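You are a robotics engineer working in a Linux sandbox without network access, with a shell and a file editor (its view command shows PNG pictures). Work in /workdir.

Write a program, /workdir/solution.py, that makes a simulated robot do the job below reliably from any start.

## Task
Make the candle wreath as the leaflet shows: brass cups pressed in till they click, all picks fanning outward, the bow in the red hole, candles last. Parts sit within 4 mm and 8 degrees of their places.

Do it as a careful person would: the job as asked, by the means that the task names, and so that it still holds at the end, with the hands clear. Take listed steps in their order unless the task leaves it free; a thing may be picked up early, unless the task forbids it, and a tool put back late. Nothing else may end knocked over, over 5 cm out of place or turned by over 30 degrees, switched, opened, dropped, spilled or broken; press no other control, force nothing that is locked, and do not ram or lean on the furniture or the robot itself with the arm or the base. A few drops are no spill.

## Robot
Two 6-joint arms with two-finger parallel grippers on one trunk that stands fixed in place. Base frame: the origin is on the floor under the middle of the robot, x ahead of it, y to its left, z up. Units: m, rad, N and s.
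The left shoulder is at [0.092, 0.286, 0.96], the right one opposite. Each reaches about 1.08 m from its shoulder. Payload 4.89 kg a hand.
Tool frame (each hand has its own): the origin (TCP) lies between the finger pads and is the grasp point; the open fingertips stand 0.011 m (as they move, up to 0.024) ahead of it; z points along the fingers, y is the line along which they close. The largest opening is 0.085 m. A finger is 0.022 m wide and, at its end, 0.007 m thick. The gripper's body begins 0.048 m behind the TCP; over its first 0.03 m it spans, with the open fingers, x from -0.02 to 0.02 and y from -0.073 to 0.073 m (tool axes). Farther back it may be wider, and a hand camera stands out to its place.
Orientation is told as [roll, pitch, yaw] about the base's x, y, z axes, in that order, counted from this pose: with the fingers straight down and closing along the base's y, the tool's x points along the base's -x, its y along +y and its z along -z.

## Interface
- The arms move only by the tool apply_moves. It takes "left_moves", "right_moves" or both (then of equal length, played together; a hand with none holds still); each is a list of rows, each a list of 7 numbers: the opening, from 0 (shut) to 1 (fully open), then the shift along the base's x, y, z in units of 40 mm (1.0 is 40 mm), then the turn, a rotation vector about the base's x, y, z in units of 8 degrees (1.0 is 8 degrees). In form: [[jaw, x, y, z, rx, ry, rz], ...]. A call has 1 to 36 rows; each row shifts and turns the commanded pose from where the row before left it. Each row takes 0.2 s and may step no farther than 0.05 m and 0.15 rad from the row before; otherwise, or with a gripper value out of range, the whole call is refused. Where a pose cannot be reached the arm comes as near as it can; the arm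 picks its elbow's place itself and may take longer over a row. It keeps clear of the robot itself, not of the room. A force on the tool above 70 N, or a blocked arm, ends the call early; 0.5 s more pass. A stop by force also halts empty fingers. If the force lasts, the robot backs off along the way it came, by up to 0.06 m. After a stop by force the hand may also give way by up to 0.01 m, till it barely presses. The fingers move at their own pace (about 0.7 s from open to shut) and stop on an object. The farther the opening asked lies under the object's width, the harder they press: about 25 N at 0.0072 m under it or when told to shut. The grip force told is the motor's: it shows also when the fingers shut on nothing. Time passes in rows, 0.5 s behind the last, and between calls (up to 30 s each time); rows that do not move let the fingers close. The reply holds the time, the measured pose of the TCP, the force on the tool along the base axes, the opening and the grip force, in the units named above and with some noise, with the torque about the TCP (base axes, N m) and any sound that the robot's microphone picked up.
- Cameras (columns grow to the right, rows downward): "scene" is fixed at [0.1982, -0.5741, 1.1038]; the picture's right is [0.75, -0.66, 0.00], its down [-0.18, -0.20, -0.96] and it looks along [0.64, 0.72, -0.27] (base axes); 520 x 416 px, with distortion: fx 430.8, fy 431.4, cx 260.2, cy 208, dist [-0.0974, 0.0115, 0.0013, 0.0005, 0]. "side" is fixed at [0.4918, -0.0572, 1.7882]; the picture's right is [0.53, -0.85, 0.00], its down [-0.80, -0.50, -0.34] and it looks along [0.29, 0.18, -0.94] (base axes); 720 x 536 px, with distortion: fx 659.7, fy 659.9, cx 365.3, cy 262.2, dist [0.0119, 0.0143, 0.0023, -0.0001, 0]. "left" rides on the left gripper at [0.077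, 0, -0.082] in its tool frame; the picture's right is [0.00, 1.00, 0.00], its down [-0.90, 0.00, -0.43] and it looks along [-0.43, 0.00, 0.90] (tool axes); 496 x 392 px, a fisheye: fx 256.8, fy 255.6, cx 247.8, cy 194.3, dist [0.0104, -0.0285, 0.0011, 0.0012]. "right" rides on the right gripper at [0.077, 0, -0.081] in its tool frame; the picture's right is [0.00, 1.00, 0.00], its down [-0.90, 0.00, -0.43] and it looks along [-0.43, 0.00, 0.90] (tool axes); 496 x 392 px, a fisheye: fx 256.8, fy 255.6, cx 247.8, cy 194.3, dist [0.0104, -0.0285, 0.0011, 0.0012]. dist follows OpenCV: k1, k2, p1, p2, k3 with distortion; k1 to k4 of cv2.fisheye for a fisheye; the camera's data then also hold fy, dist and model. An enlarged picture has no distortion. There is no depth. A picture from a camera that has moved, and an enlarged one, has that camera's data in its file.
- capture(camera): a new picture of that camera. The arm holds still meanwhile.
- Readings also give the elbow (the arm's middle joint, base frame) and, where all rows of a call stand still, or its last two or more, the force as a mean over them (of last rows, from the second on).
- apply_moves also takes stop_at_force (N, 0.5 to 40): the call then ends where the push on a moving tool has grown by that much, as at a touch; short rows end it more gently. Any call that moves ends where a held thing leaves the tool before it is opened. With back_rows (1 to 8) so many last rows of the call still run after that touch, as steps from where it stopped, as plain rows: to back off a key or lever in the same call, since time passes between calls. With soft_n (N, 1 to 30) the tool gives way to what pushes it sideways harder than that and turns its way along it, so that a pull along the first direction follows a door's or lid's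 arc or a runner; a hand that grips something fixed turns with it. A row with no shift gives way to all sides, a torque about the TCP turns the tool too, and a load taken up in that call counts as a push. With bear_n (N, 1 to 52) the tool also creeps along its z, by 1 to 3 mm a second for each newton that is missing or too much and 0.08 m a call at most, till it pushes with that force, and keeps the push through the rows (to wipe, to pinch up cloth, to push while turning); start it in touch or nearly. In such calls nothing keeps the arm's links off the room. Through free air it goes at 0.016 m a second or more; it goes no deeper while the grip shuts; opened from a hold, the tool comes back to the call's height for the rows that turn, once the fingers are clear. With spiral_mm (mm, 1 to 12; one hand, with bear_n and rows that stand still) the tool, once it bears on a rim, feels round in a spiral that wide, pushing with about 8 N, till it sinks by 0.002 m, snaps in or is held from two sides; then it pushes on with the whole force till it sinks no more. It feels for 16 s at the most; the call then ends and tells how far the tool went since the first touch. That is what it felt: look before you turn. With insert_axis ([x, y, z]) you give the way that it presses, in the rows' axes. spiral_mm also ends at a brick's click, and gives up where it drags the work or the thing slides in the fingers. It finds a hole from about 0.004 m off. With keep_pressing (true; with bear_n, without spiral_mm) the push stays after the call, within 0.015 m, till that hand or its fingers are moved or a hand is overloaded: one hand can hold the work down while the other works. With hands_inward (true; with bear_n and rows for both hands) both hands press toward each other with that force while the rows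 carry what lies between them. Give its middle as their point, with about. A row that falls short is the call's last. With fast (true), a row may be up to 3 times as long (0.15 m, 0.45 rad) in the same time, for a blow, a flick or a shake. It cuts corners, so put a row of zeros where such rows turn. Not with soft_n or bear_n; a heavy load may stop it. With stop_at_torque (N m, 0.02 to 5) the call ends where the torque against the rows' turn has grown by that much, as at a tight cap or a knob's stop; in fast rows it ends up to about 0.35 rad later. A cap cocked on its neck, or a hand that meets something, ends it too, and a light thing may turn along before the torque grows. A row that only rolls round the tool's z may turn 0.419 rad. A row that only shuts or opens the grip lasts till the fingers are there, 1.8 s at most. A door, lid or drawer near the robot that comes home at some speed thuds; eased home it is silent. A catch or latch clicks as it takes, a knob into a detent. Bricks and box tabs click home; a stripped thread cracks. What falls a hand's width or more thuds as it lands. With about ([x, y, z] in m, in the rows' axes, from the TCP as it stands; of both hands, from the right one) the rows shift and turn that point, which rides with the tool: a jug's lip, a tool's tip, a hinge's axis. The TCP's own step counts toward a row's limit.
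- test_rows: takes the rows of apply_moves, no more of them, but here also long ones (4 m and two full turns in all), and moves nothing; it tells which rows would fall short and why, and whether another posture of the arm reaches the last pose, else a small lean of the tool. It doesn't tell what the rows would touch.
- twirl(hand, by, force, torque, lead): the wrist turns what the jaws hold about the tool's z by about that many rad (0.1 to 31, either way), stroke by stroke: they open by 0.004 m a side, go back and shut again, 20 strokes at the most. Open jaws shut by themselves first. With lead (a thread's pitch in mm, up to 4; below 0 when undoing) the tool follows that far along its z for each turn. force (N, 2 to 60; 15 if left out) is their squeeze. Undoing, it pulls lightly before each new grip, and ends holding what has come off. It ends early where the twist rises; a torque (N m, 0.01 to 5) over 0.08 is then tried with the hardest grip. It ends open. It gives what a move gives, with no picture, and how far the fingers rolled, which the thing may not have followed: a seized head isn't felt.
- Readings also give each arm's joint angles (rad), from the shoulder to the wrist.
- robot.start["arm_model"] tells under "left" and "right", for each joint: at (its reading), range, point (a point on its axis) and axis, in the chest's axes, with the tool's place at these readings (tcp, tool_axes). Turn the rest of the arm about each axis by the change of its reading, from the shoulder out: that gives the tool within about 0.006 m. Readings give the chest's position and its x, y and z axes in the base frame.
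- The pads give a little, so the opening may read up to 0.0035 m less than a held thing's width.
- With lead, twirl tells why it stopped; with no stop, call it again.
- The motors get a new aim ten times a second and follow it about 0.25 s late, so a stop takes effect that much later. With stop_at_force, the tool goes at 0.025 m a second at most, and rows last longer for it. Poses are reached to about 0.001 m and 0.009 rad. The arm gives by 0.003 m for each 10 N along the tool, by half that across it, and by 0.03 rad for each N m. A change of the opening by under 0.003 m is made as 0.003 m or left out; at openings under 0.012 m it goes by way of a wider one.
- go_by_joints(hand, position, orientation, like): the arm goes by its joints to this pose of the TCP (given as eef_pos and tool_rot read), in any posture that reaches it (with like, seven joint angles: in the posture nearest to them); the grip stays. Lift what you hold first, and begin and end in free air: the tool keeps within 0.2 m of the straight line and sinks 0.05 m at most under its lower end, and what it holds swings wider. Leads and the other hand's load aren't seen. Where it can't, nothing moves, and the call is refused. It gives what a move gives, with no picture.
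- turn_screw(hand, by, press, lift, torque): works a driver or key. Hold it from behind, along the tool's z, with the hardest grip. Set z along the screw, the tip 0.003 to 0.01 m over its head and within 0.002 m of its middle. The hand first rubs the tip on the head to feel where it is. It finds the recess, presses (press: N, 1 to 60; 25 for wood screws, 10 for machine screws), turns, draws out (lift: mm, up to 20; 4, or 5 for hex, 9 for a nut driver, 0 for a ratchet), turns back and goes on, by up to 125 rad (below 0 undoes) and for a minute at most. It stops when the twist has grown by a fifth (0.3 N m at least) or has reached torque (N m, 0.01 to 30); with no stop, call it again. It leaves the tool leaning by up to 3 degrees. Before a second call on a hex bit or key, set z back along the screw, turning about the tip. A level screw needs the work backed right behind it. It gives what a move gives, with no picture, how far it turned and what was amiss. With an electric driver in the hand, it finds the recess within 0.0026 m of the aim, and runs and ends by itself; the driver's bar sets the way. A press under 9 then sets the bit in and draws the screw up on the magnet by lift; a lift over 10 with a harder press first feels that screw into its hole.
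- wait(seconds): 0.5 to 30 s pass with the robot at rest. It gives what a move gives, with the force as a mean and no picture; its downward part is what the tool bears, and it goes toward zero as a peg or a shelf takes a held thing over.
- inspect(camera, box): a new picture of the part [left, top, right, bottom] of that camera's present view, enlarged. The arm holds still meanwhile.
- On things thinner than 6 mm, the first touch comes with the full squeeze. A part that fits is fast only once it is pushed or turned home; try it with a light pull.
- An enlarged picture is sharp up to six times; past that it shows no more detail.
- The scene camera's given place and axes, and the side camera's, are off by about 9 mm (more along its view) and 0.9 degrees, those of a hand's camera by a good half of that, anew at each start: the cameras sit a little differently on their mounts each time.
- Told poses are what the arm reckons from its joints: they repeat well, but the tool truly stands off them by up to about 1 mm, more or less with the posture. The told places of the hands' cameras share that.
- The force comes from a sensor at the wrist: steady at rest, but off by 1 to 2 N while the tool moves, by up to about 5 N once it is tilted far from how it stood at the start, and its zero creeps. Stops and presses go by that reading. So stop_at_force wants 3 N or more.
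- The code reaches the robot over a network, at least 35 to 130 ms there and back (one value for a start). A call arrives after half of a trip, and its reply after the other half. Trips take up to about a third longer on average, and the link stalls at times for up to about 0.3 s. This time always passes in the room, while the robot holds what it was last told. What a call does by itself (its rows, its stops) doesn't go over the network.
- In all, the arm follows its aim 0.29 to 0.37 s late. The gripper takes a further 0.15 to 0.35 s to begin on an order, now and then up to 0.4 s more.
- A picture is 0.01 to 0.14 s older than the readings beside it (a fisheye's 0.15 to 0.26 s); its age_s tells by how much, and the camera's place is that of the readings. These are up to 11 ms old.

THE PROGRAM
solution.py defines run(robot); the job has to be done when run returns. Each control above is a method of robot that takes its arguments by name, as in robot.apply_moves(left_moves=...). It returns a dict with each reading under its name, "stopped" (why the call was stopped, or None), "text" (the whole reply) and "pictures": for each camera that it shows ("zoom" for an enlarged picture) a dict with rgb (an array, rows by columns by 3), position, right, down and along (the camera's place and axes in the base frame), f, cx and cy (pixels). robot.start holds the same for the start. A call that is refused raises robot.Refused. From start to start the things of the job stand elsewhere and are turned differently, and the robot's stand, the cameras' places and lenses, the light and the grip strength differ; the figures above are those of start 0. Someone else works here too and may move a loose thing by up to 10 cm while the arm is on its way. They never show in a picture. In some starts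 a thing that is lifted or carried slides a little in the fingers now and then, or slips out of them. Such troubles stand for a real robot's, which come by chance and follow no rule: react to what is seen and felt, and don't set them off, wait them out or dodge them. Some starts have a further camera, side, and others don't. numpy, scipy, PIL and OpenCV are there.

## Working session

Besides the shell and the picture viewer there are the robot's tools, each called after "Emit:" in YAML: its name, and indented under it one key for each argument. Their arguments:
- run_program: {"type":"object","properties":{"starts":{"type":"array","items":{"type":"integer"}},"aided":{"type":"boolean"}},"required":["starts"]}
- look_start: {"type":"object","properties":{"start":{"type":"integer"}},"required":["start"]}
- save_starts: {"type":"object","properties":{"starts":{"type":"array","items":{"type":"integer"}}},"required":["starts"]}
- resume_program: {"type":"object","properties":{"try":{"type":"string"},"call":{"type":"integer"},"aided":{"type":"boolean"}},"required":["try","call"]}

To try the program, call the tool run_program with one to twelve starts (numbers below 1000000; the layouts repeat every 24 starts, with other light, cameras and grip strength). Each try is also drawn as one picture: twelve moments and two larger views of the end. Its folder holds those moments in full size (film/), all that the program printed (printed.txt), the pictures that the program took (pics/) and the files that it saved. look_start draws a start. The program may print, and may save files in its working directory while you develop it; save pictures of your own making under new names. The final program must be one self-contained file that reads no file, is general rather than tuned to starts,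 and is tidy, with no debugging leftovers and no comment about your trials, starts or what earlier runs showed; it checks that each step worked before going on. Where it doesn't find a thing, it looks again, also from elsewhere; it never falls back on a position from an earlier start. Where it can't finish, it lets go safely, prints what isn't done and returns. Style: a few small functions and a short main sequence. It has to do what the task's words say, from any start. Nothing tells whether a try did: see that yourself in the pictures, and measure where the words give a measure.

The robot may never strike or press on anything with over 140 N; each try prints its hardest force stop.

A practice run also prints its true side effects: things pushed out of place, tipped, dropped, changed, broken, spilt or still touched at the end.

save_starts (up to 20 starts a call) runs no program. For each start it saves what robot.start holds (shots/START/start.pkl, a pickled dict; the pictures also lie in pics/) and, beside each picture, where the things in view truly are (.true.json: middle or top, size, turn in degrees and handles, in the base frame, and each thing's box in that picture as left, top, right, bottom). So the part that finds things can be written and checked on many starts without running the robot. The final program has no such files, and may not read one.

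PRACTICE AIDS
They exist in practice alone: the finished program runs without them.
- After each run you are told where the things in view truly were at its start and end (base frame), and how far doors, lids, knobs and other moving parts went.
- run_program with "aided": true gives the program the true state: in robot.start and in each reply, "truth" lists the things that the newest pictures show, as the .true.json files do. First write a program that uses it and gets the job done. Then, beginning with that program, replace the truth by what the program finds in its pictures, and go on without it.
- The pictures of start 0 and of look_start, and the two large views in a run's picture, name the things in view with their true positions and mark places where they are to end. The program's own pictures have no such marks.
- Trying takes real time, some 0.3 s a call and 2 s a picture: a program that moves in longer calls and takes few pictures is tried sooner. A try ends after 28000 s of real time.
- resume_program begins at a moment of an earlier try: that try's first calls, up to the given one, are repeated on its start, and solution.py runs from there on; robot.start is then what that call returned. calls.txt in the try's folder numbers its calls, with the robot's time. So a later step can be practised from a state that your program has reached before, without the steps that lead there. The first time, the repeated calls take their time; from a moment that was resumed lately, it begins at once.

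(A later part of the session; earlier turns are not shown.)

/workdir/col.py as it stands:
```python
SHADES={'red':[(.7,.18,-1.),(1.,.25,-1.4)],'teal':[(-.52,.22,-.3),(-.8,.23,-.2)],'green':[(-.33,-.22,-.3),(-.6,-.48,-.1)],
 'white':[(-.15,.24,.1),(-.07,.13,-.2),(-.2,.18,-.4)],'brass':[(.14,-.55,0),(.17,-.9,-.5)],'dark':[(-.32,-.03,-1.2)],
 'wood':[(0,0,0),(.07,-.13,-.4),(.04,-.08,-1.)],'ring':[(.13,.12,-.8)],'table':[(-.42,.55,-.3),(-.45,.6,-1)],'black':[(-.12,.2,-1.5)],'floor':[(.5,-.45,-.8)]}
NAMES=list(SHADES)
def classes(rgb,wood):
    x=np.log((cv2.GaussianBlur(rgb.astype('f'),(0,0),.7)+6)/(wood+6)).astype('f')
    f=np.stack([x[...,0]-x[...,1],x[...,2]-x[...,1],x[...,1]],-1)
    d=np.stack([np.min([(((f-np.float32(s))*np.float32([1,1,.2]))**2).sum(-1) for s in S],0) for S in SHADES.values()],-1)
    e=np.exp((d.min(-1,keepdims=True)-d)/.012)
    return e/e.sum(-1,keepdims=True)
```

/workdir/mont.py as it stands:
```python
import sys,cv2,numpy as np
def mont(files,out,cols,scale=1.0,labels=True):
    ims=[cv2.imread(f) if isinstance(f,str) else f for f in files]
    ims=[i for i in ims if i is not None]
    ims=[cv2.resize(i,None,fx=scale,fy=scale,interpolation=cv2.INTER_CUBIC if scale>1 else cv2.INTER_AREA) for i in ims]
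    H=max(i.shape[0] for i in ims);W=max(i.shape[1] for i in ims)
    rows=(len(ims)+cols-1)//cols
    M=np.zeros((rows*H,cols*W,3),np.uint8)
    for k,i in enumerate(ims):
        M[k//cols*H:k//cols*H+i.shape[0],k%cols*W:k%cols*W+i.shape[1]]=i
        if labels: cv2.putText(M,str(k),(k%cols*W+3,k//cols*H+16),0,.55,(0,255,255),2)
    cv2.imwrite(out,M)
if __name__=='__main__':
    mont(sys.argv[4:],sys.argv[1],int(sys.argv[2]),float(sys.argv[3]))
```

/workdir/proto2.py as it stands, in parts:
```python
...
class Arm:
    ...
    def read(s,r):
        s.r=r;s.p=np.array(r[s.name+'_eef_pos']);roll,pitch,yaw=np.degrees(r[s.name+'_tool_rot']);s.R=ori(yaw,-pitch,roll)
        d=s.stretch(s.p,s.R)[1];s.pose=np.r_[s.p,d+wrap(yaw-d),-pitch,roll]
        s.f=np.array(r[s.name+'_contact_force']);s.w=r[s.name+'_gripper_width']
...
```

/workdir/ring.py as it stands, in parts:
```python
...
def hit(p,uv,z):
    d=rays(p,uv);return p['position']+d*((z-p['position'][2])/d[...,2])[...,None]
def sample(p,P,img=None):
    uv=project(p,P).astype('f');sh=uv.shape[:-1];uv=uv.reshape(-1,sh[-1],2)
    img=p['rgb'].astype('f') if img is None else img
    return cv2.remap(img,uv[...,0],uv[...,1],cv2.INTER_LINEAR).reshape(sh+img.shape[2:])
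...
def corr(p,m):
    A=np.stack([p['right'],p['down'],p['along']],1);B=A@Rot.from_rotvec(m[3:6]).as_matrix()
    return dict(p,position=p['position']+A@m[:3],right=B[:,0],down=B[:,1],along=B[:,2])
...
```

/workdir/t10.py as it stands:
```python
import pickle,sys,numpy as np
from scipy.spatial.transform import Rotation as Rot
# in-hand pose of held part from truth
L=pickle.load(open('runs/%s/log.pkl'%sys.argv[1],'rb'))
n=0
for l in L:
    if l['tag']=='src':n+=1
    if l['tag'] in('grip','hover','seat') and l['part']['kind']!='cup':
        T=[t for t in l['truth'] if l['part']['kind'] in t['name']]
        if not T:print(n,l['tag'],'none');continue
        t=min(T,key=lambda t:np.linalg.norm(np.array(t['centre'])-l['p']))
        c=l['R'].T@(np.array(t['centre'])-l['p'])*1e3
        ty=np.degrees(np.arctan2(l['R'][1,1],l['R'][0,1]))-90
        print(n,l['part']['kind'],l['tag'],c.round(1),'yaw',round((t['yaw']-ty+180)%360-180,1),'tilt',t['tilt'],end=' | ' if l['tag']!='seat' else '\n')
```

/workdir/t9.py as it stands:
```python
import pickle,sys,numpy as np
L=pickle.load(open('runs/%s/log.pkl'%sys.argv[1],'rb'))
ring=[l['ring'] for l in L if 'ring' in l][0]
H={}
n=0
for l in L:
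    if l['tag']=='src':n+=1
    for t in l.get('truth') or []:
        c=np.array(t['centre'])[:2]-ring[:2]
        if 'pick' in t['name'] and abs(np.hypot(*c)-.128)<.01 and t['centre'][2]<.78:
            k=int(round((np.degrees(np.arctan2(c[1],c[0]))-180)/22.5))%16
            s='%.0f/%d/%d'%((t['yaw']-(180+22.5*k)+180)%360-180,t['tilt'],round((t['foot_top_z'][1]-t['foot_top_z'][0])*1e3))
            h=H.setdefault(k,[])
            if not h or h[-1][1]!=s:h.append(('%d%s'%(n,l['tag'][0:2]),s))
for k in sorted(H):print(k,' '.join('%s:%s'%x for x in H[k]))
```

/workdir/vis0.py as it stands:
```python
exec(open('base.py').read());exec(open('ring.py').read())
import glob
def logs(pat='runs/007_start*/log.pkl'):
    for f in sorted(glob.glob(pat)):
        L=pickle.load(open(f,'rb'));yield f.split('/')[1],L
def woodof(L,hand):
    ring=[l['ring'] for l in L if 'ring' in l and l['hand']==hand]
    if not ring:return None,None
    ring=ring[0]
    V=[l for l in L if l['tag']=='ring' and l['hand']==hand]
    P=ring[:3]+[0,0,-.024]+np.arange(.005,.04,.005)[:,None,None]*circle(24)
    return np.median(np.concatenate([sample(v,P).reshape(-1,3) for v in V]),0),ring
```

Emit:
run_program:
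  starts: [2,7]
  aided: true

```text
start 2: the program ran to its end; ended at 568 s after 378 calls; force stops 0; side effects: none; picture: runs/011_start2/film.png
truly, at the start (base frame, m): dinner candle middle [0.925, -0.199, 0.79], turned -90.0 degrees; dinner candle middle [0.925, -0.25, 0.79], turned -90.0 degrees; dinner candle middle [0.925, -0.301, 0.79], turned -90.0 degrees; willow pick middle [0.835, 0.326, 0.769], turned 90.0 degrees; willow pick middle [0.833, -0.375, 0.769], turned -90.0 degrees; willow pick middle [0.671, 0.325, 0.769], turned 90.0 degrees; bud pick middle [0.67, -0.376, 0.769], turned -90.0 degrees; bud pick middle [0.67, -0.255, 0.769], turned -90.0 degrees; bud pick middle [0.752, 0.205, 0.769], turned 90.0 degrees; fern pick middle [0.752, -0.256, 0.769], turned -90.0 degrees; fern pick middle [0.752, -0.375, 0.769], turned -90.0 degrees; fern pick middle [0.67, 0.206, 0.769], turned 90.0 degrees; berry pick middle [0.833, -0.256, 0.769], turned -90.0 degrees; berry pick middle [0.753, 0.326, 0.769], turned 90.0 degrees; berry pick middle [0.835, 0.206, 0.769], turned 90.0 degrees; bow pick middle [0.925, -0.386, 0.777], turned -90.0 degrees
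truly, at the end (base frame, m): dinner candle middle [0.895, -0.025, 0.818], turned -70.0 degrees; dinner candle middle [0.763, -0.116, 0.834], turned -81.0 degrees; dinner candle middle [0.764, 0.063, 0.818], turned -80.0 degrees; willow pick middle [0.919, 0.025, 0.773], turned 25.0 degrees; willow pick middle [0.8, -0.154, 0.773], turned -89.0 degrees; willow pick middle [0.708, 0.066, 0.773], turned 135.0 degrees; bud pick middle [0.682, 0.027, 0.773], turned 152.0 degrees; bud pick middle [0.852, -0.143, 0.774], turned -63.0 degrees; bud pick middle [0.892, 0.066, 0.773], turned 45.0 degrees; fern pick middle [0.892, -0.116, 0.773], turned -45.0 degrees; fern pick middle [0.682, -0.078, 0.773], turned -151.0 degrees; fern pick middle [0.851, 0.093, 0.774], turned 65.0 degrees; berry pick middle [0.708, -0.116, 0.773], turned -135.0 degrees; berry pick middle [0.917, -0.078, 0.773], turned -29.0 degrees; berry pick middle [0.799, 0.104, 0.773], turned 92.0 degrees; bow pick middle [0.672, -0.025, 0.781], turned -180.0 degrees
0.2  0.1] F [-0.2 -0.7  0.2] w 0.0208 {'stop_at_force': 7} stopped in row 5 (right hand): the force on the tool changed by as much as was asked; the commanded pose now l 
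   MISS 15.2
  r 528.5 [ 0.7606 -0.1144  0.8661] err [-0.4  0.6 -0.5 -0.2 -0.2  0.2] F [-0.9  0.3 -0.7] w 0.0208   
  r 530.2 [ 0.7614 -0.1146  0.8612] err [ 0.4  0.4 21.6  0.4 -0.3 -0.2] F [0.6 0.5 0.3] w 0.0208 {'stop_at_force': 7} stopped in row 5 (right hand): the force on the tool changed by as much as was asked; the commanded pose now l 
   MISS 15.6
   depth 15.6
  r 531.5 [ 0.7614 -0.1147  0.8612] err [ 0.  -0.1  0.   0.   0.   0. ] F [ 0.3  0.3 -0.3] w 0.0208   
  r 533.2 [ 0.7611 -0.1149  0.8612] err [-0.3 -0.3  0.   0.   0.   0. ] F [-0.8 -0.1 -0.3] w 0.0355   
  r 535.0 [ 0.7606 -0.1122  0.9154] err [-1.4 -0.1 -0.2 -0.2  0.4  0.1] F [-0.5  0.  -1.1] w 0.0355   
   truth dinner candle [0.762, -0.116, 0.834] -81.0 9 [0.784, 0.885] want -117.7
candle 13 right 0.8 10 20 10
  r 537.6 [ 0.9228 -0.3017  0.8944] err [ 0.2  0.2  0.1 -0.  -0.1 -0.3] F [-1.1  0.2 -0.2] w 0.0355   
  r 539.8 [ 0.9229 -0.3014  0.8171] err [ 0.3  0.5  0.3 -0.1  0.1  0.1] F [-0.7  0.3 -0.5] w 0.0355   
  r 541.3 [ 0.9229 -0.3014  0.8171] err [ 0.1  0.3  0.1 -0.2  0.   0.1] F [-0.4  0.3 -0.3] w 0.0208   
  r 543.7 [ 0.9227 -0.3022  0.9279] err [ 0.1 -0.3  0.1 -0.1  0.1  0.1] F [-1.2  0.2 -1. ] w 0.0208   
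  r 547.1 [0.7624 0.0619 0.8944] err [-0.4 -0.2 -0.7  0.1 -0.   0.3] F [-0.9 -0.4 -0.4] w 0.0208   
  r 548.5 [0.7629 0.0617 0.868 ] err [ 0.1 -0.4 -0.1  0.2  0.2 -0.1] F [-0.7 -0.2 -0.2] w 0.0208   
  r 551.2 [0.7626 0.0623 0.8452] err [-0.2  0.2  6.1 -0.2 -0.1 -0.2] F [-1.4  0.3  0.6] w 0.0208 {'stop_at_force': 7} stopped in row 8 (right hand): the force on the tool changed by as much as was asked; the commanded pose now l 
   depth 0.1
  r 552.4 [0.7626 0.0624 0.8452] err [ 0.   0.1  0.   0.   0.  -0.1] F [-1.4  0.1  0.3] w 0.0208   
  r 553.9 [0.7633 0.0615 0.8453] err [ 0.7 -0.8  0.1  0.   0.  -0.1] F [-1.1  0.4  0.2] w 0.0355   
  r 555.9 [0.7635 0.0615 0.9146] err [ 0.7 -0.6 -0.5  0.1 -0.1  0. ] F [-1.   0.3 -0.6] w 0.0355   
   truth dinner candle [0.764, 0.063, 0.818] -80.0 0 [0.769, 0.867] want 117.3
  r 560.2 [ 0.5007 -0.4807  1.0301] err [ 0.7 -0.7  0.1  0.2 -0.   0.3] F [-0.9  0.4 -0.4] w 0.0355   
  l 564.2 [ 0.7667 -0.026   0.994 ] err [ 0.4 -0.4  0.5 -0.2 -0.1  0.2] F [ 0.1  0.6 -0.4] w 0.0264   
  l 568.3 [0.4996 0.479  1.0298] err [-0.4 -1.  -0.2  0.3 -0.1  0. ] F [0.2 0.2 0. ] w 0.0264

start 7: the program ran to its end; ended at 510 s after 342 calls; force stops 0; side effects: none; picture: runs/011_start7/film.png
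truly, at the start (base frame, m): dinner candle middle [0.925, -0.149, 0.79], turned -90.0 degrees; dinner candle middle [0.925, -0.2, 0.79], turned -90.0 degrees; dinner candle middle [0.925, -0.251, 0.79], turned -90.0 degrees; willow pick middle [0.835, 0.376, 0.769], turned 90.0 degrees; willow pick middle [0.833, -0.325, 0.769], turned -90.0 degrees; willow pick middle [0.671, 0.375, 0.769], turned 90.0 degrees; bud pick middle [0.67, -0.326, 0.769], turned -90.0 degrees; bud pick middle [0.67, -0.205, 0.769], turned -90.0 degrees; bud pick middle [0.752, 0.255, 0.769], turned 90.0 degrees; fern pick middle [0.752, -0.206, 0.769], turned -90.0 degrees; fern pick middle [0.752, -0.325, 0.769], turned -90.0 degrees; fern pick middle [0.67, 0.256, 0.769], turned 90.0 degrees; berry pick middle [0.833, -0.206, 0.769], turned -90.0 degrees; berry pick middle [0.753, 0.376, 0.769], turned 90.0 degrees; berry pick middle [0.835, 0.256, 0.769], turned 90.0 degrees; bow pick middle [0.925, -0.336, 0.777], turned -90.0 degrees
truly, at the end (base frame, m): dinner candle middle [0.763, 0.113, 0.818], turned -90.0 degrees; dinner candle middle [0.763, -0.063, 0.818], turned -90.0 degrees; dinner candle middle [0.894, 0.025, 0.818], turned -89.0 degrees; willow pick middle [0.708, 0.116, 0.773], turned 135.0 degrees; willow pick middle [0.799, -0.104, 0.773], turned -91.0 degrees; willow pick middle [0.918, 0.076, 0.773], turned 25.0 degrees; bud pick middle [0.852, -0.092, 0.774], turned -63.0 degrees; bud pick middle [0.681, 0.076, 0.773], turned 154.0 degrees; bud pick middle [0.892, 0.116, 0.773], turned 45.0 degrees; fern pick middle [0.892, -0.066, 0.773], turned -45.0 degrees; fern pick middle [0.682, -0.027, 0.773], turned -153.0 degrees; fern pick middle [0.851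, 0.143, 0.774], turned 64.0 degrees; berry pick middle [0.708, -0.066, 0.773], turned -135.0 degrees; berry pick middle [0.917, -0.028, 0.773], turned -29.0 degrees; berry pick middle [0.8, 0.154, 0.773], turned 91.0 degrees; bow pick middle [0.672, 0.026, 0.781], turned 180.0 degrees
err [ 0.1 -0.3  0.2  0.1 -0.1  0.1] F [0.1 0.4 1.8] w 0.0207   
  r 467.4 [ 0.9248 -0.2003  0.9273] err [-0.3  0.3 -0.  -0.3  0.  -0.1] F [-0.1  0.4  1. ] w 0.0207   
  r 469.9 [ 0.7634 -0.064   0.8944] err [ 0.3 -0.  -0.2  0.1  0.   0.1] F [ 0.2 -0.1  1.2] w 0.0207   
  r 471.2 [ 0.7632 -0.0642  0.8681] err [ 0.1 -0.2  0.5  0.1  0.   0.1] F [0.3 0.4 1.7] w 0.0207   
  r 473.8 [ 0.7634 -0.0639  0.8443] err [0.3 0.1 5.7 0.1 0.  0.1] F [-0.4  0.2  2.6] w 0.0207 {'stop_at_force': 7} stopped in row 8 (right hand): the force on the tool changed by as much as was asked; the commanded pose now l 
   depth -0.3
  r 474.9 [ 0.7634 -0.0639  0.8443] err [0. 0. 0. 0. 0. 0.] F [-0.3  0.4  2. ] w 0.0207   
  r 476.4 [ 0.7634 -0.0639  0.8443] err [0. 0. 0. 0. 0. 0.] F [-0.4  0.3  1.5] w 0.0356   
  r 478.3 [ 0.7627 -0.0636  0.9149] err [-0.4  0.4  0.3 -0.2 -0.1 -0.1] F [0.  0.2 1. ] w 0.0356   
   truth dinner candle [0.763, -0.063, 0.818] -90.0 0 [0.769, 0.867] want -117.3
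candle 13 right 1.4 20 20 15
  r 480.5 [ 0.9239 -0.1501  0.8936] err [ 0.1 -0.5 -0.2 -0.   0.  -0.1] F [0.3 0.  1.9] w 0.0356   
  r 482.5 [ 0.9239 -0.1501  0.8166] err [ 0.1 -0.5 -0.2 -0.   0.  -0.2] F [-0.1  0.3  2.3] w 0.0356   
  r 484.0 [ 0.9239 -0.1501  0.8169] err [ 0.1 -0.2  0.2 -0.   0.  -0.1] F [0.2 0.5 2.4] w 0.0207   
  r 486.4 [ 0.9239 -0.1497  0.9276] err [ 0.1 -0.1 -0.2 -0.  -0.2  0.1] F [0.  0.4 1.1] w 0.0207   
  r 489.4 [0.7613 0.1123 0.8954] err [-0.1  0.7  0.5 -0.  -0.2  0.1] F [ 0.5 -0.1  1.3] w 0.0207   
  r 490.7 [0.7612 0.112  0.8683] err [-0.2  0.4  0.4 -0.   0.2 -0.2] F [0.2 0.3 1.9] w 0.0207   
  r 493.3 [0.7619 0.1116 0.8447] err [ 0.5  0.   5.8 -0.  -0.1  0.1] F [0.4 0.5 3.4] w 0.0207 {'stop_at_force': 7} stopped in row 8 (right hand): the force on the tool changed by as much as was asked; the commanded pose now l 
   depth -0.2
  r 494.4 [0.7619 0.1116 0.8447] err [0. 0. 0. 0. 0. 0.] F [0.4 0.3 2.7] w 0.0207   
  r 495.8 [0.7619 0.1116 0.8446] err [ 0.   0.  -0.1  0.   0.   0. ] F [0.1 0.5 2.2] w 0.0356   
  r 497.6 [0.7613 0.1119 0.9149] err [-0.1  0.3  0.  -0.  -0.1  0.1] F [0.1 0.2 1.6] w 0.0356   
   truth dinner candle [0.763, 0.113, 0.818] -90.0 0 [0.769, 0.867] want 117.7
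  r 502.0 [ 0.4987 -0.4797  1.0305] err [-1.3  0.3  0.5 -0.1  0.2  0. ] F [-0.1  0.   0.5] w 0.0353   
  l 505.8 [0.7681 0.0243 0.9929] err [ 0.2 -0.8 -1.   0.1 -0.   0.2] F [0.  0.1 1.2] w 0.026   
  l 509.6 [0.5005 0.4791 1.0294] err [ 0.5 -0.9 -0.6  0.1  0.1  0.1] F [ 0.4 -0.4  0.5] w 0.026
```

```bash
cd /workdir; for s in 2 7; do grep -v "^  [lr] " runs/011_start$s/printed.txt | grep -v truth | tr '\n' ' ' | sed 's/  */ /g'; echo; python3 t9.py 011_start$s; python3 t10.py 011_start$s; done
```

```text
calib [0.7982, -0.0256, 0.7653, 3.1342, -0.0021, 0.0014, -0.004, -0.0048, 0.0027, -0.0076, 0.095] 0.28 [16, 16, 16, 16] calib [0.8005, -0.0252, 0.7643, 3.1386, -0.0035, -0.0033, -0.0078, 0.0057, -0.0068, 0.0056, 0.095] 0.366 [16, 16, 16, 16] cup 8 left 0.7 -20 -30 20 MISS 9.7 MISS 10.3 MISS 11.4 depth -1.2 cup 3 left 1.4 -20 -20 10 MISS 12.0 MISS 10.6 MISS 11.9 MISS 11.8 MISS 11.9 depth 11.1 cup 13 left 0.0 -10 -10 10 depth -1.2 willow 4 right 1.7 -60 -60 15 depth -0.3 willow 9 left 2.2 70 8 20 depth -0.3 willow 14 left 2.7 80 125 15 depth -0.4 bud 5 right 1.3 -60 -32 20 depth -0.1 bud 10 left 1.5 70 25 20 depth -0.5 bud 15 right 4.3 -90 152 10 depth -0.4 fern 6 right 1.5 -60 -15 15 depth -0.2 fern 11 left 1.4 90 62 10 depth -0.3 fern 1 right 1.6 -70 -132 20 depth 0.0 berry 7 left 3.5 80 -38 25 depth -0.0 berry 12 left 2.2 70 70 25 depth -0.3 berry 2 right 2.8 -40 -85 30 depth -0.4 bow 0 right 7.5 80 -10 10 depth -0.2 candle 8 right 0.3 -20 0 20 depth -0.2 candle 3 right 0.1 -30 -20 10 MISS 26.9 MISS 25.3 MISS 22.4 MISS 15.2 MISS 15.6 depth 15.6 candle 13 right 0.8 10 20 10 depth 0.1 
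1 12se:6/2/55 12do:6/7/61 13se:6/8/61
2 15se:0/0/51 15do:0/8/62 18ho:0/9/62 18do:0/9/63
4 4se:0/2/55 4do:0/7/61 8se:1/7/61 9se:1/8/61
5 7se:4/2/55 7do:4/7/62 9se:4/7/61 18mi:6/7/61 18do:4/7/61
6 10se:0/2/54 10do:0/10/65
7 13se:-4/4/56 13do:-6/7/61 14do:-6/8/61
9 5se:6/3/54 5do:4/7/61 11gr:4/8/61 12gr:4/8/62 17se:2/8/62
10 8se:0/1/53 8do:0/10/65
11 11se:-4/0/51 11do:-4/7/60 16se:-4/7/61 18se:-2/7/61
12 14se:1/1/53 14do:2/8/61
14 6se:1/1/53 6do:1/9/63 7gr:0/9/63 8gr:0/9/64 11gr:0/9/65 14do:0/10/65
15 9se:-4/1/52 9do:-6/7/61 10ho:-6/8/61
4 willow grip [-21.9 -15.7  40.9] yaw -29.8 tilt 3 | 4 willow hover [-20.9 -15.3  40.5] yaw -29.8 tilt 3 | 4 willow seat [-21.7 -16.5  39.6] yaw -29.8 tilt 2
5 willow grip [-20.6  11.1  43.4] yaw 20.6 tilt 4 | 5 willow hover [-21.5  10.7  43.7] yaw 20.7 tilt 4 | 5 willow seat [-21.5  11.1  43.3] yaw 20.7 tilt 3
6 willow grip [-24.3   5.6  40.6] yaw 10.9 tilt 4 | 6 willow hover [-24.6   6.3  41.4] yaw 10.7 tilt 4 | 6 willow seat [-24.9   5.1  40.3] yaw 11.3 tilt 1
7 bud grip [-18.9 -15.9  41.6] yaw -30.9 tilt 2 | 7 bud hover [-19.4 -16.2  41.9] yaw -30.3 tilt 2 | 7 bud seat [-19.1 -15.6  41.5] yaw -30.7 tilt 2
8 bud grip [-20.5  10.4  44.3] yaw 20.0 tilt 2 | 8 bud hover [-21.1  10.6  43.8] yaw 19.6 tilt 2 | 8 bud seat [-21.7  10.7  43.1] yaw 20.2 tilt 1
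9 bud grip [-28.5  -0.1  38.8] yaw -0.1 tilt 2 | 9 bud hover [-28.4   0.4  38.1] yaw 0.3 tilt 2 | 9 bud seat [-28.4   0.4  37.4] yaw 0.3 tilt 1
10 fern grip [-20.1 -16.1  39.3] yaw -30.0 tilt 2 | 10 fern hover [-21.2 -16.1  39.9] yaw -29.9 tilt 2 | 10 fern seat [-20.4 -15.6  39.4] yaw -29.9 tilt 2
11 fern grip [-26.5  -0.1  39.2] yaw 0.0 tilt 2 | 11 fern hover [-27.4  -0.1  38.5] yaw 0.7 tilt 2 | 11 fern seat [-28.4  -0.4  38.4] yaw 0.6 tilt 0
12 fern grip [-21.8 -10.7  44. ] yaw -20.1 tilt 2 | 12 fern hover [-21.8 -11.   43.5] yaw -19.4 tilt 3 | 12 fern seat [-21.6 -10.5  43.8] yaw -19.4 tilt 2
13 berry grip [-18.7   6.   45.7] yaw 10.9 tilt 4 | 13 berry hover [-19.7   6.4  46.4] yaw 10.7 tilt 3 | 13 berry seat [-18.9   6.2  45.7] yaw 10.8 tilt 4
14 berry grip [-17.8  10.7  45.1] yaw 20.7 tilt 3 | 14 berry hover [-17.9  10.4  45.9] yaw 20.8 tilt 3 | 14 berry seat [-18.4  10.8  44.9] yaw 20.8 tilt 1
15 berry grip [ -6.  -24.1  41.5] yaw -49.8 tilt 2 | 15 berry hover [ -6.  -24.   42.2] yaw -49.8 tilt 2 | 15 berry seat [ -7.6 -24.9  42.2] yaw -49.9 tilt 0
16 bow grip [38.2 -5.9 19.8] yaw -169.2 tilt 3 | 16 bow hover [39.1 -5.5 20.4] yaw -169.0 tilt 3 | 16 bow seat [39.3 -6.1 19.4] yaw -169.0 tilt 3
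17 candle grip [ 5.7  0.2 27.7] yaw -69.9 tilt 0 | 17 candle hover [ 5.1  0.5 27.7] yaw -69.8 tilt 0 | 17 candle seat [ 5.1  0.2 27.8] yaw -70.2 tilt 0
18 candle grip [ 3.   0.5 27.5] yaw -59.8 tilt 0 | 18 candle hover [ 3.  -0.4 27.8] yaw -59.8 tilt 0 | 18 candle seat [ 3.9 -0.  26.9] yaw -60.4 tilt 9
19 candle grip [ 2.6 -0.  27.1] yaw -99.8 tilt 0 | 19 candle hover [ 2.4  0.5 27. ] yaw -100.2 tilt 0 | 19 candle seat [ 3.2  0.2 27.1] yaw -99.7 tilt 0
calib [0.7998, 0.0251, 0.7657, 3.1348, -0.0013, 0.0002, 0.0024, -0.0162, -0.0102, -0.0017, 0.095] 0.457 [16, 16, 16, 16] calib [0.8011, 0.025, 0.7638, 3.1451, 0.0036, -0.0004, 0.0026, 0.0079, 0.0068, -0.0001, 0.095] 0.267 [11, 16, 16, 16] cup 8 left 0.2 -10 -20 15 depth -0.5 cup 3 left 0.8 -20 -20 10 depth 0.1 cup 13 left 0.0 0 0 10 depth -0.3 willow 4 right 1.7 -60 -60 15 depth -0.1 willow 9 left 2.2 80 18 15 depth -0.5 willow 14 left 2.5 80 125 20 depth -0.2 bud 5 right 1.3 -60 -32 20 depth -0.0 bud 10 left 1.5 70 25 20 depth 0.0 bud 15 left 5.0 -50 -168 25 depth 0.3 fern 6 right 1.5 -60 -15 15 depth -0.0 fern 11 left 1.3 90 62 10 depth -0.2 fern 1 right 2.1 -70 -132 15 depth -0.1 berry 7 left 2.6 70 -48 20 depth -0.4 berry 12 left 2.1 70 70 25 depth -0.4 berry 2 right 2.9 -40 -85 30 depth 0.2 bow 0 right 7.9 80 -10 15 depth -0.3 candle 8 right 0.9 20 20 25 depth -0.1 candle 3 right 0.0 30 30 10 depth -0.3 candle 13 right 1.4 20 20 15 depth -0.2 
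1 12se:4/3/54 12do:6/8/61 17se:4/8/61
2 15se:-1/2/53 15do:0/8/62 16gr:0/9/62 18do:0/9/63
4 4se:-1/3/55 4do:-2/7/61 6se:-1/7/61 9se:-1/8/61
5 7se:4/3/55 7do:6/7/61 16se:4/7/61
6 10se:-1/3/54 10do:0/9/65 14gr:0/10/65
7 13se:-4/3/53 13do:-6/8/61
9 5se:6/4/55 5do:4/8/62 16se:2/8/62
10 8se:1/3/55 8do:0/10/65
11 11se:-4/3/54 11do:-4/7/61 12se:-4/7/60 13ho:-4/7/61
12 14se:1/4/55 14do:1/7/61 16se:1/8/61
14 6se:1/3/54 6do:1/8/62 7gr:0/8/62 11se:0/9/62 14ho:0/9/63
15 9se:-6/3/55 9do:-6/7/61 11se:-4/7/61 15se:-4/8/61 16gr:-4/8/62
4 willow grip [-21.4 -17.2  37.9] yaw -31.1 tilt 4 | 4 willow hover [-21.9 -17.4  38. ] yaw -31.0 tilt 3 | 4 willow seat [-21.3 -17.3  38.2] yaw -31.0 tilt 3
5 willow grip [-23.6   7.1  41.3] yaw 11.1 tilt 5 | 5 willow hover [-24.1   5.8  41.5] yaw 11.3 tilt 4 | 5 willow seat [-24.2   6.6  41.2] yaw 11.3 tilt 4
6 willow grip [-21.9   7.1  43.9] yaw 11.0 tilt 5 | 6 willow hover [-21.7   7.7  44.5] yaw 11.0 tilt 5 | 6 willow seat [-22.    7.   43.9] yaw 11.1 tilt 3
7 bud grip [-17.4 -17.3  40. ] yaw -30.9 tilt 4 | 7 bud hover [-17.2 -17.3  39.5] yaw -30.7 tilt 3 | 7 bud seat [-17.4 -17.3  39.7] yaw -31.7 tilt 3
8 bud grip [-20.3  11.7  43.7] yaw 21.0 tilt 3 | 8 bud hover [-20.2  11.2  44.4] yaw 21.2 tilt 3 | 8 bud seat [-21.   11.5  44. ] yaw 21.2 tilt 3
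9 bud grip [-13.7 -20.1  44.5] yaw -40.0 tilt 2 | 9 bud hover [-14.  -19.8  44.1] yaw -40.6 tilt 2 | 9 bud seat [-13.8 -19.4  44.7] yaw -40.5 tilt 3
10 fern grip [-20.1 -17.2  39.3] yaw -30.9 tilt 3 | 10 fern hover [-20.2 -16.5  38.9] yaw -31.2 tilt 3 | 10 fern seat [-20.4 -16.9  39.5] yaw -31.2 tilt 3
11 fern grip [-26.9   1.4  39.3] yaw 0.8 tilt 3 | 11 fern hover [-27.9   0.9  39. ] yaw 1.2 tilt 4 | 11 fern seat [-27.4   1.3  39.4] yaw 0.7 tilt 3
12 fern grip [-22.8 -12.1  39.2] yaw -21.1 tilt 4 | 12 fern hover [-23.5 -12.3  39.7] yaw -20.5 tilt 3 | 12 fern seat [-23.4 -12.1  39.3] yaw -21.1 tilt 3
13 berry grip [-19.4  11.9  42. ] yaw 20.8 tilt 5 | 13 berry hover [-19.8  11.2  42.7] yaw 21.2 tilt 4 | 13 berry seat [-20.6  10.8  42.2] yaw 21.8 tilt 3
14 berry grip [-16.3  12.1  45.6] yaw 20.9 tilt 4 | 14 berry hover [-16.6  12.3  44.9] yaw 20.9 tilt 5 | 14 berry seat [-16.2  12.3  45.2] yaw 21.4 tilt 4
15 berry grip [ -6.5 -24.6  40.6] yaw -51.1 tilt 2 | 15 berry hover [ -6.  -25.2  40.4] yaw -50.9 tilt 2 | 15 berry seat [ -5.7 -25.3  40.4] yaw -50.9 tilt 2
16 bow grip [39.7 -4.8 16.1] yaw -170.0 tilt 2 | 16 bow hover [40.6 -4.7 15.3] yaw -169.7 tilt 2 | 16 bow seat [40.6 -5.3 15.6] yaw -170.2 tilt 2
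17 candle grip [ 8.5 -0.  26.7] yaw -109.9 tilt 0 | 17 candle hover [ 8.7  0.4 26.8] yaw -109.9 tilt 1 | 17 candle seat [ 8.3  0.3 26.7] yaw -109.9 tilt 1
18 candle grip [ 4.2  1.  26.3] yaw -120.2 tilt 1 | 18 candle hover [ 4.6  0.2 25.7] yaw -120.1 tilt 0 | 18 candle seat [ 5.   0.1 25.8] yaw -120.1 tilt 0
19 candle grip [ 5.6  0.7 26.3] yaw -110.0 tilt 0 | 19 candle hover [ 5.8  0.8 25.7] yaw -109.9 tilt 0 | 19 candle seat [ 5.7 -0.1 26.1] yaw -110.0 tilt 0
```

```bash
cd /workdir; cat >> vis0.py <<'EOF'
UP=np.array([0,0,1.])
def spin(deg): return Rot.from_euler('z',deg,degrees=True).as_matrix()
def wrap(a): return (a+180)%360-180
def y0of(L):
    y=[l['ring'] for l in L if 'ring' in l][0][1];return round((y-.025)/.05)*.05+.025
def stub(y0):
    L=[]
    def add(k,x,y,yaw=0,z=-.006):L.append(dict(kind=k,at=np.array([.8+x,y0+y,.764+z]),yaw=yaw))
    for k,x,y in(('berry',.035,.1985),('bud',-.048,.198),('fern',-.13,.1985),('willow',.035,.3185),('berry',-.047,.3185),('willow',-.129,.318)):add(k,x,y,90)
    for k,x,y in(('berry',.033,-.1985),('fern',-.048,-.1985),('bud',-.13,-.198),('willow',.033,-.318),('fern',-.048,-.318),('bud',-.13,-.3185)):add(k,x,y,-90)
    for y in(.2258,.2958,.3658):add('cup',.125,y)
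    for y in(-.174,-.225,-.276):add('candle',.125,y,0,-.023)
    add('bow',.125,-.3285,-90)
    return L
COL=dict(berry='red',bow='red',willow='teal',fern='green',bud='white',candle='white',cup='brass')
EOF
cat > t14.py <<'EOF'
exec(open('vis0.py').read());exec(open('col.py').read())
from mont import mont
HS=(.002,.008,.014,.02,.031,.045)
A={}
X,Y=np.meshgrid(np.arange(-.02,.085,.0005),np.arange(-.045,.045,.0005))
for n,L in logs('runs/0[01][17]_start[2571]*/log.pkl'):
    if n=='007_start2':continue
    W={h:woodof(L,h)[0] for h in('left','right')};S=stub(y0of(L))
    for l in L:
        if l['tag'] not in('survey','src','src2'):continue
        p=corr(l,l['m']);C=classes(l['rgb'],W[l['hand']])
        for q in S:
            if q['kind'] in('cup','candle'):continue
            if l['tag']!='survey' and np.linalg.norm(q['at']-l['part']['at'])>.01:continue
            if l['tag']=='survey' and np.linalg.norm((q['at']-p['position'])[:2])>(.13 if q['kind']!='bow' else .2):continue
            for h in HS:
                P=q['at']+np.stack([X,Y,X*0+h],-1)@spin(q['yaw']).T
                A.setdefault((q['kind'],h),[]).append((sample(p,P,C[...,NAMES.index(COL[q['kind']])].copy()),1-sample(p,P,C[...,NAMES.index('black')].copy())))
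I=[]
for k in('willow','bud','fern','berry','bow'):
    for h in HS:
        m=sum(a for a,b in A[k,h])/sum(b for a,b in A[k,h]);im=cv2.cvtColor((m.clip(0,1)*255).astype('u1'),8)
        im[::20,::20]=(0,0,255);im[10::20,::20]=(0,0,255);im[::20,::20]=0;im[90,:,0]=255;im[:,40,0]=255;I.append(im)
mont(I,'v/a.png',6,1.45)
EOF
python3 t14.py
```

```text
(no output)
```

View /workdir/v/a.png

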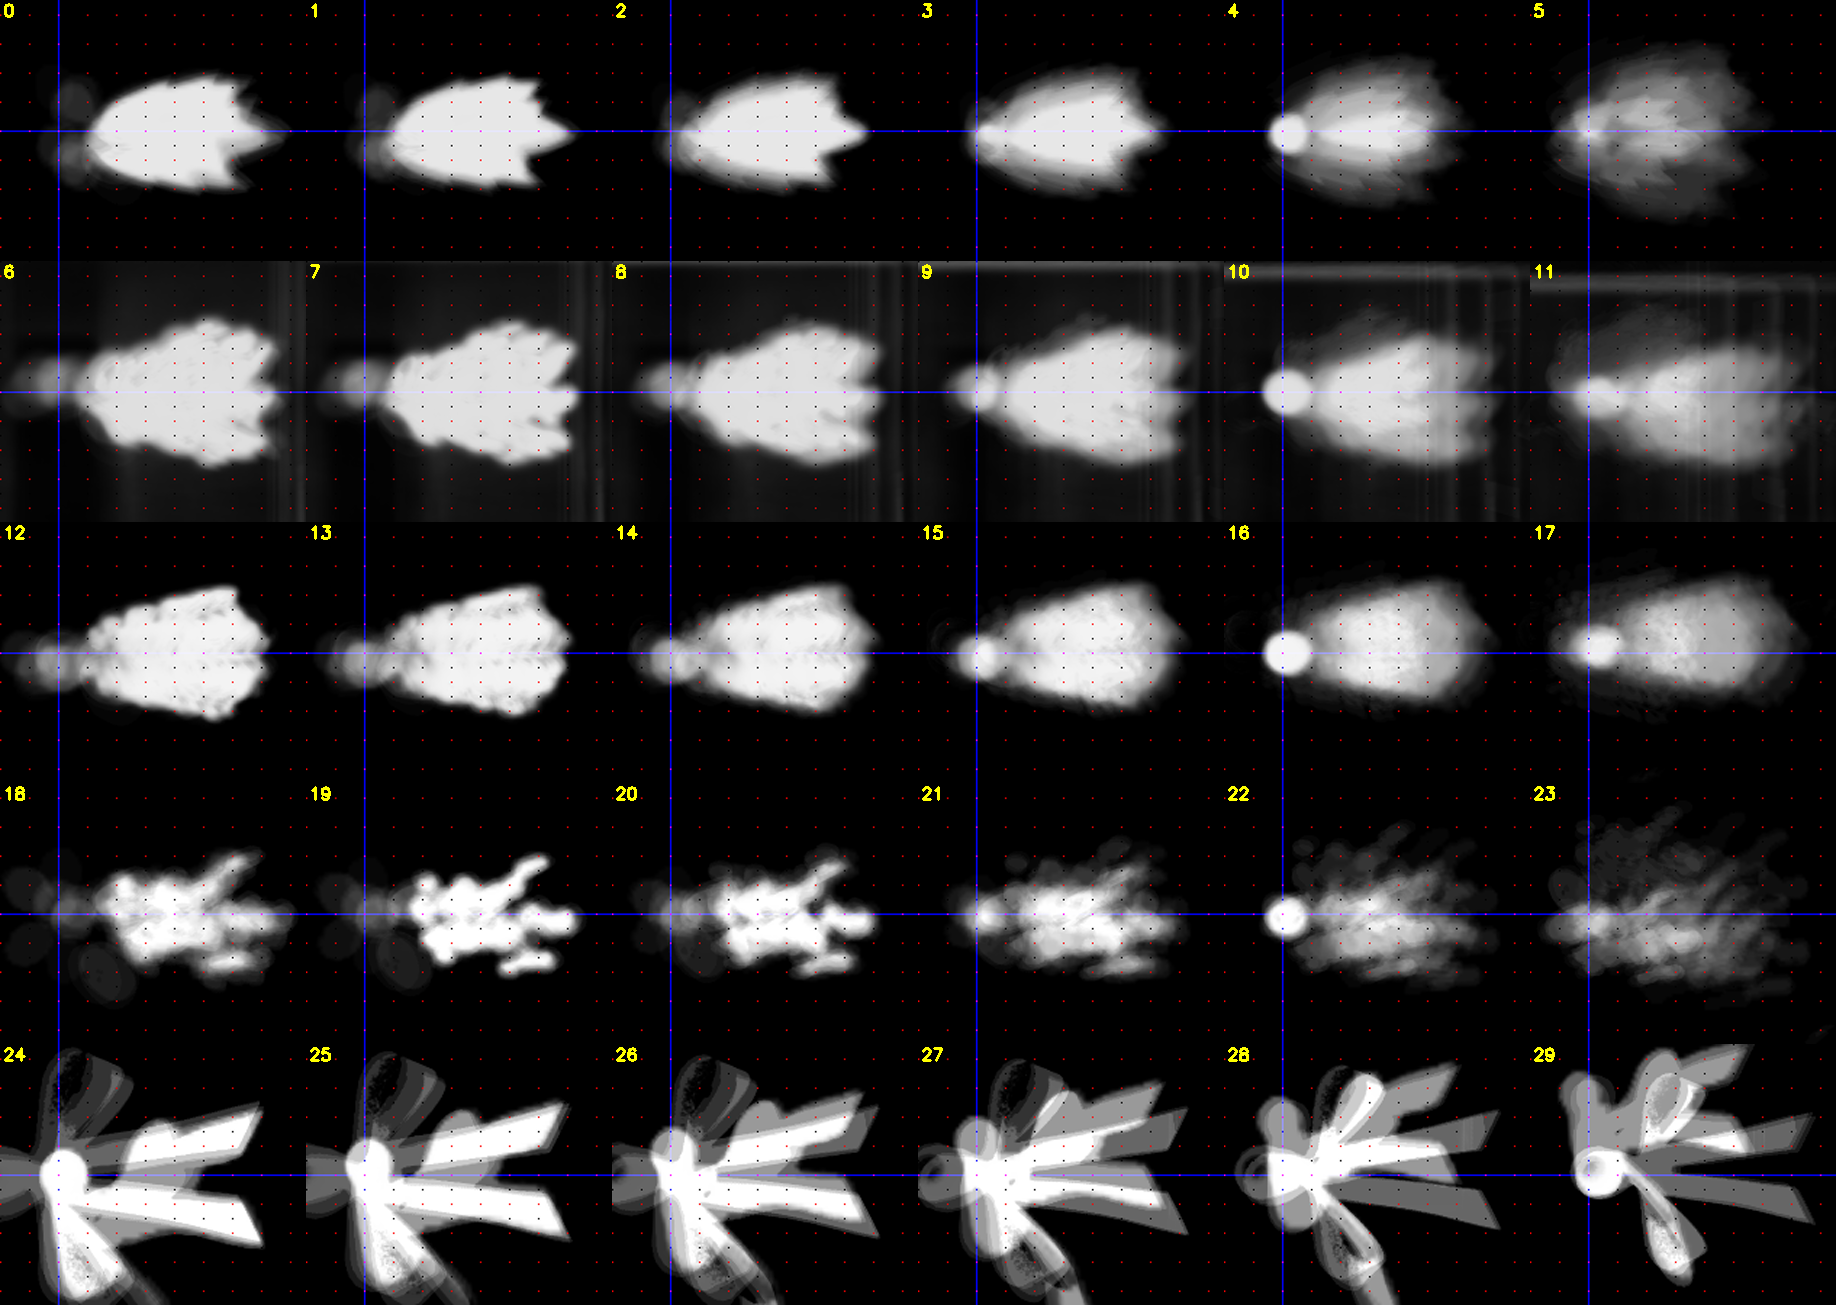

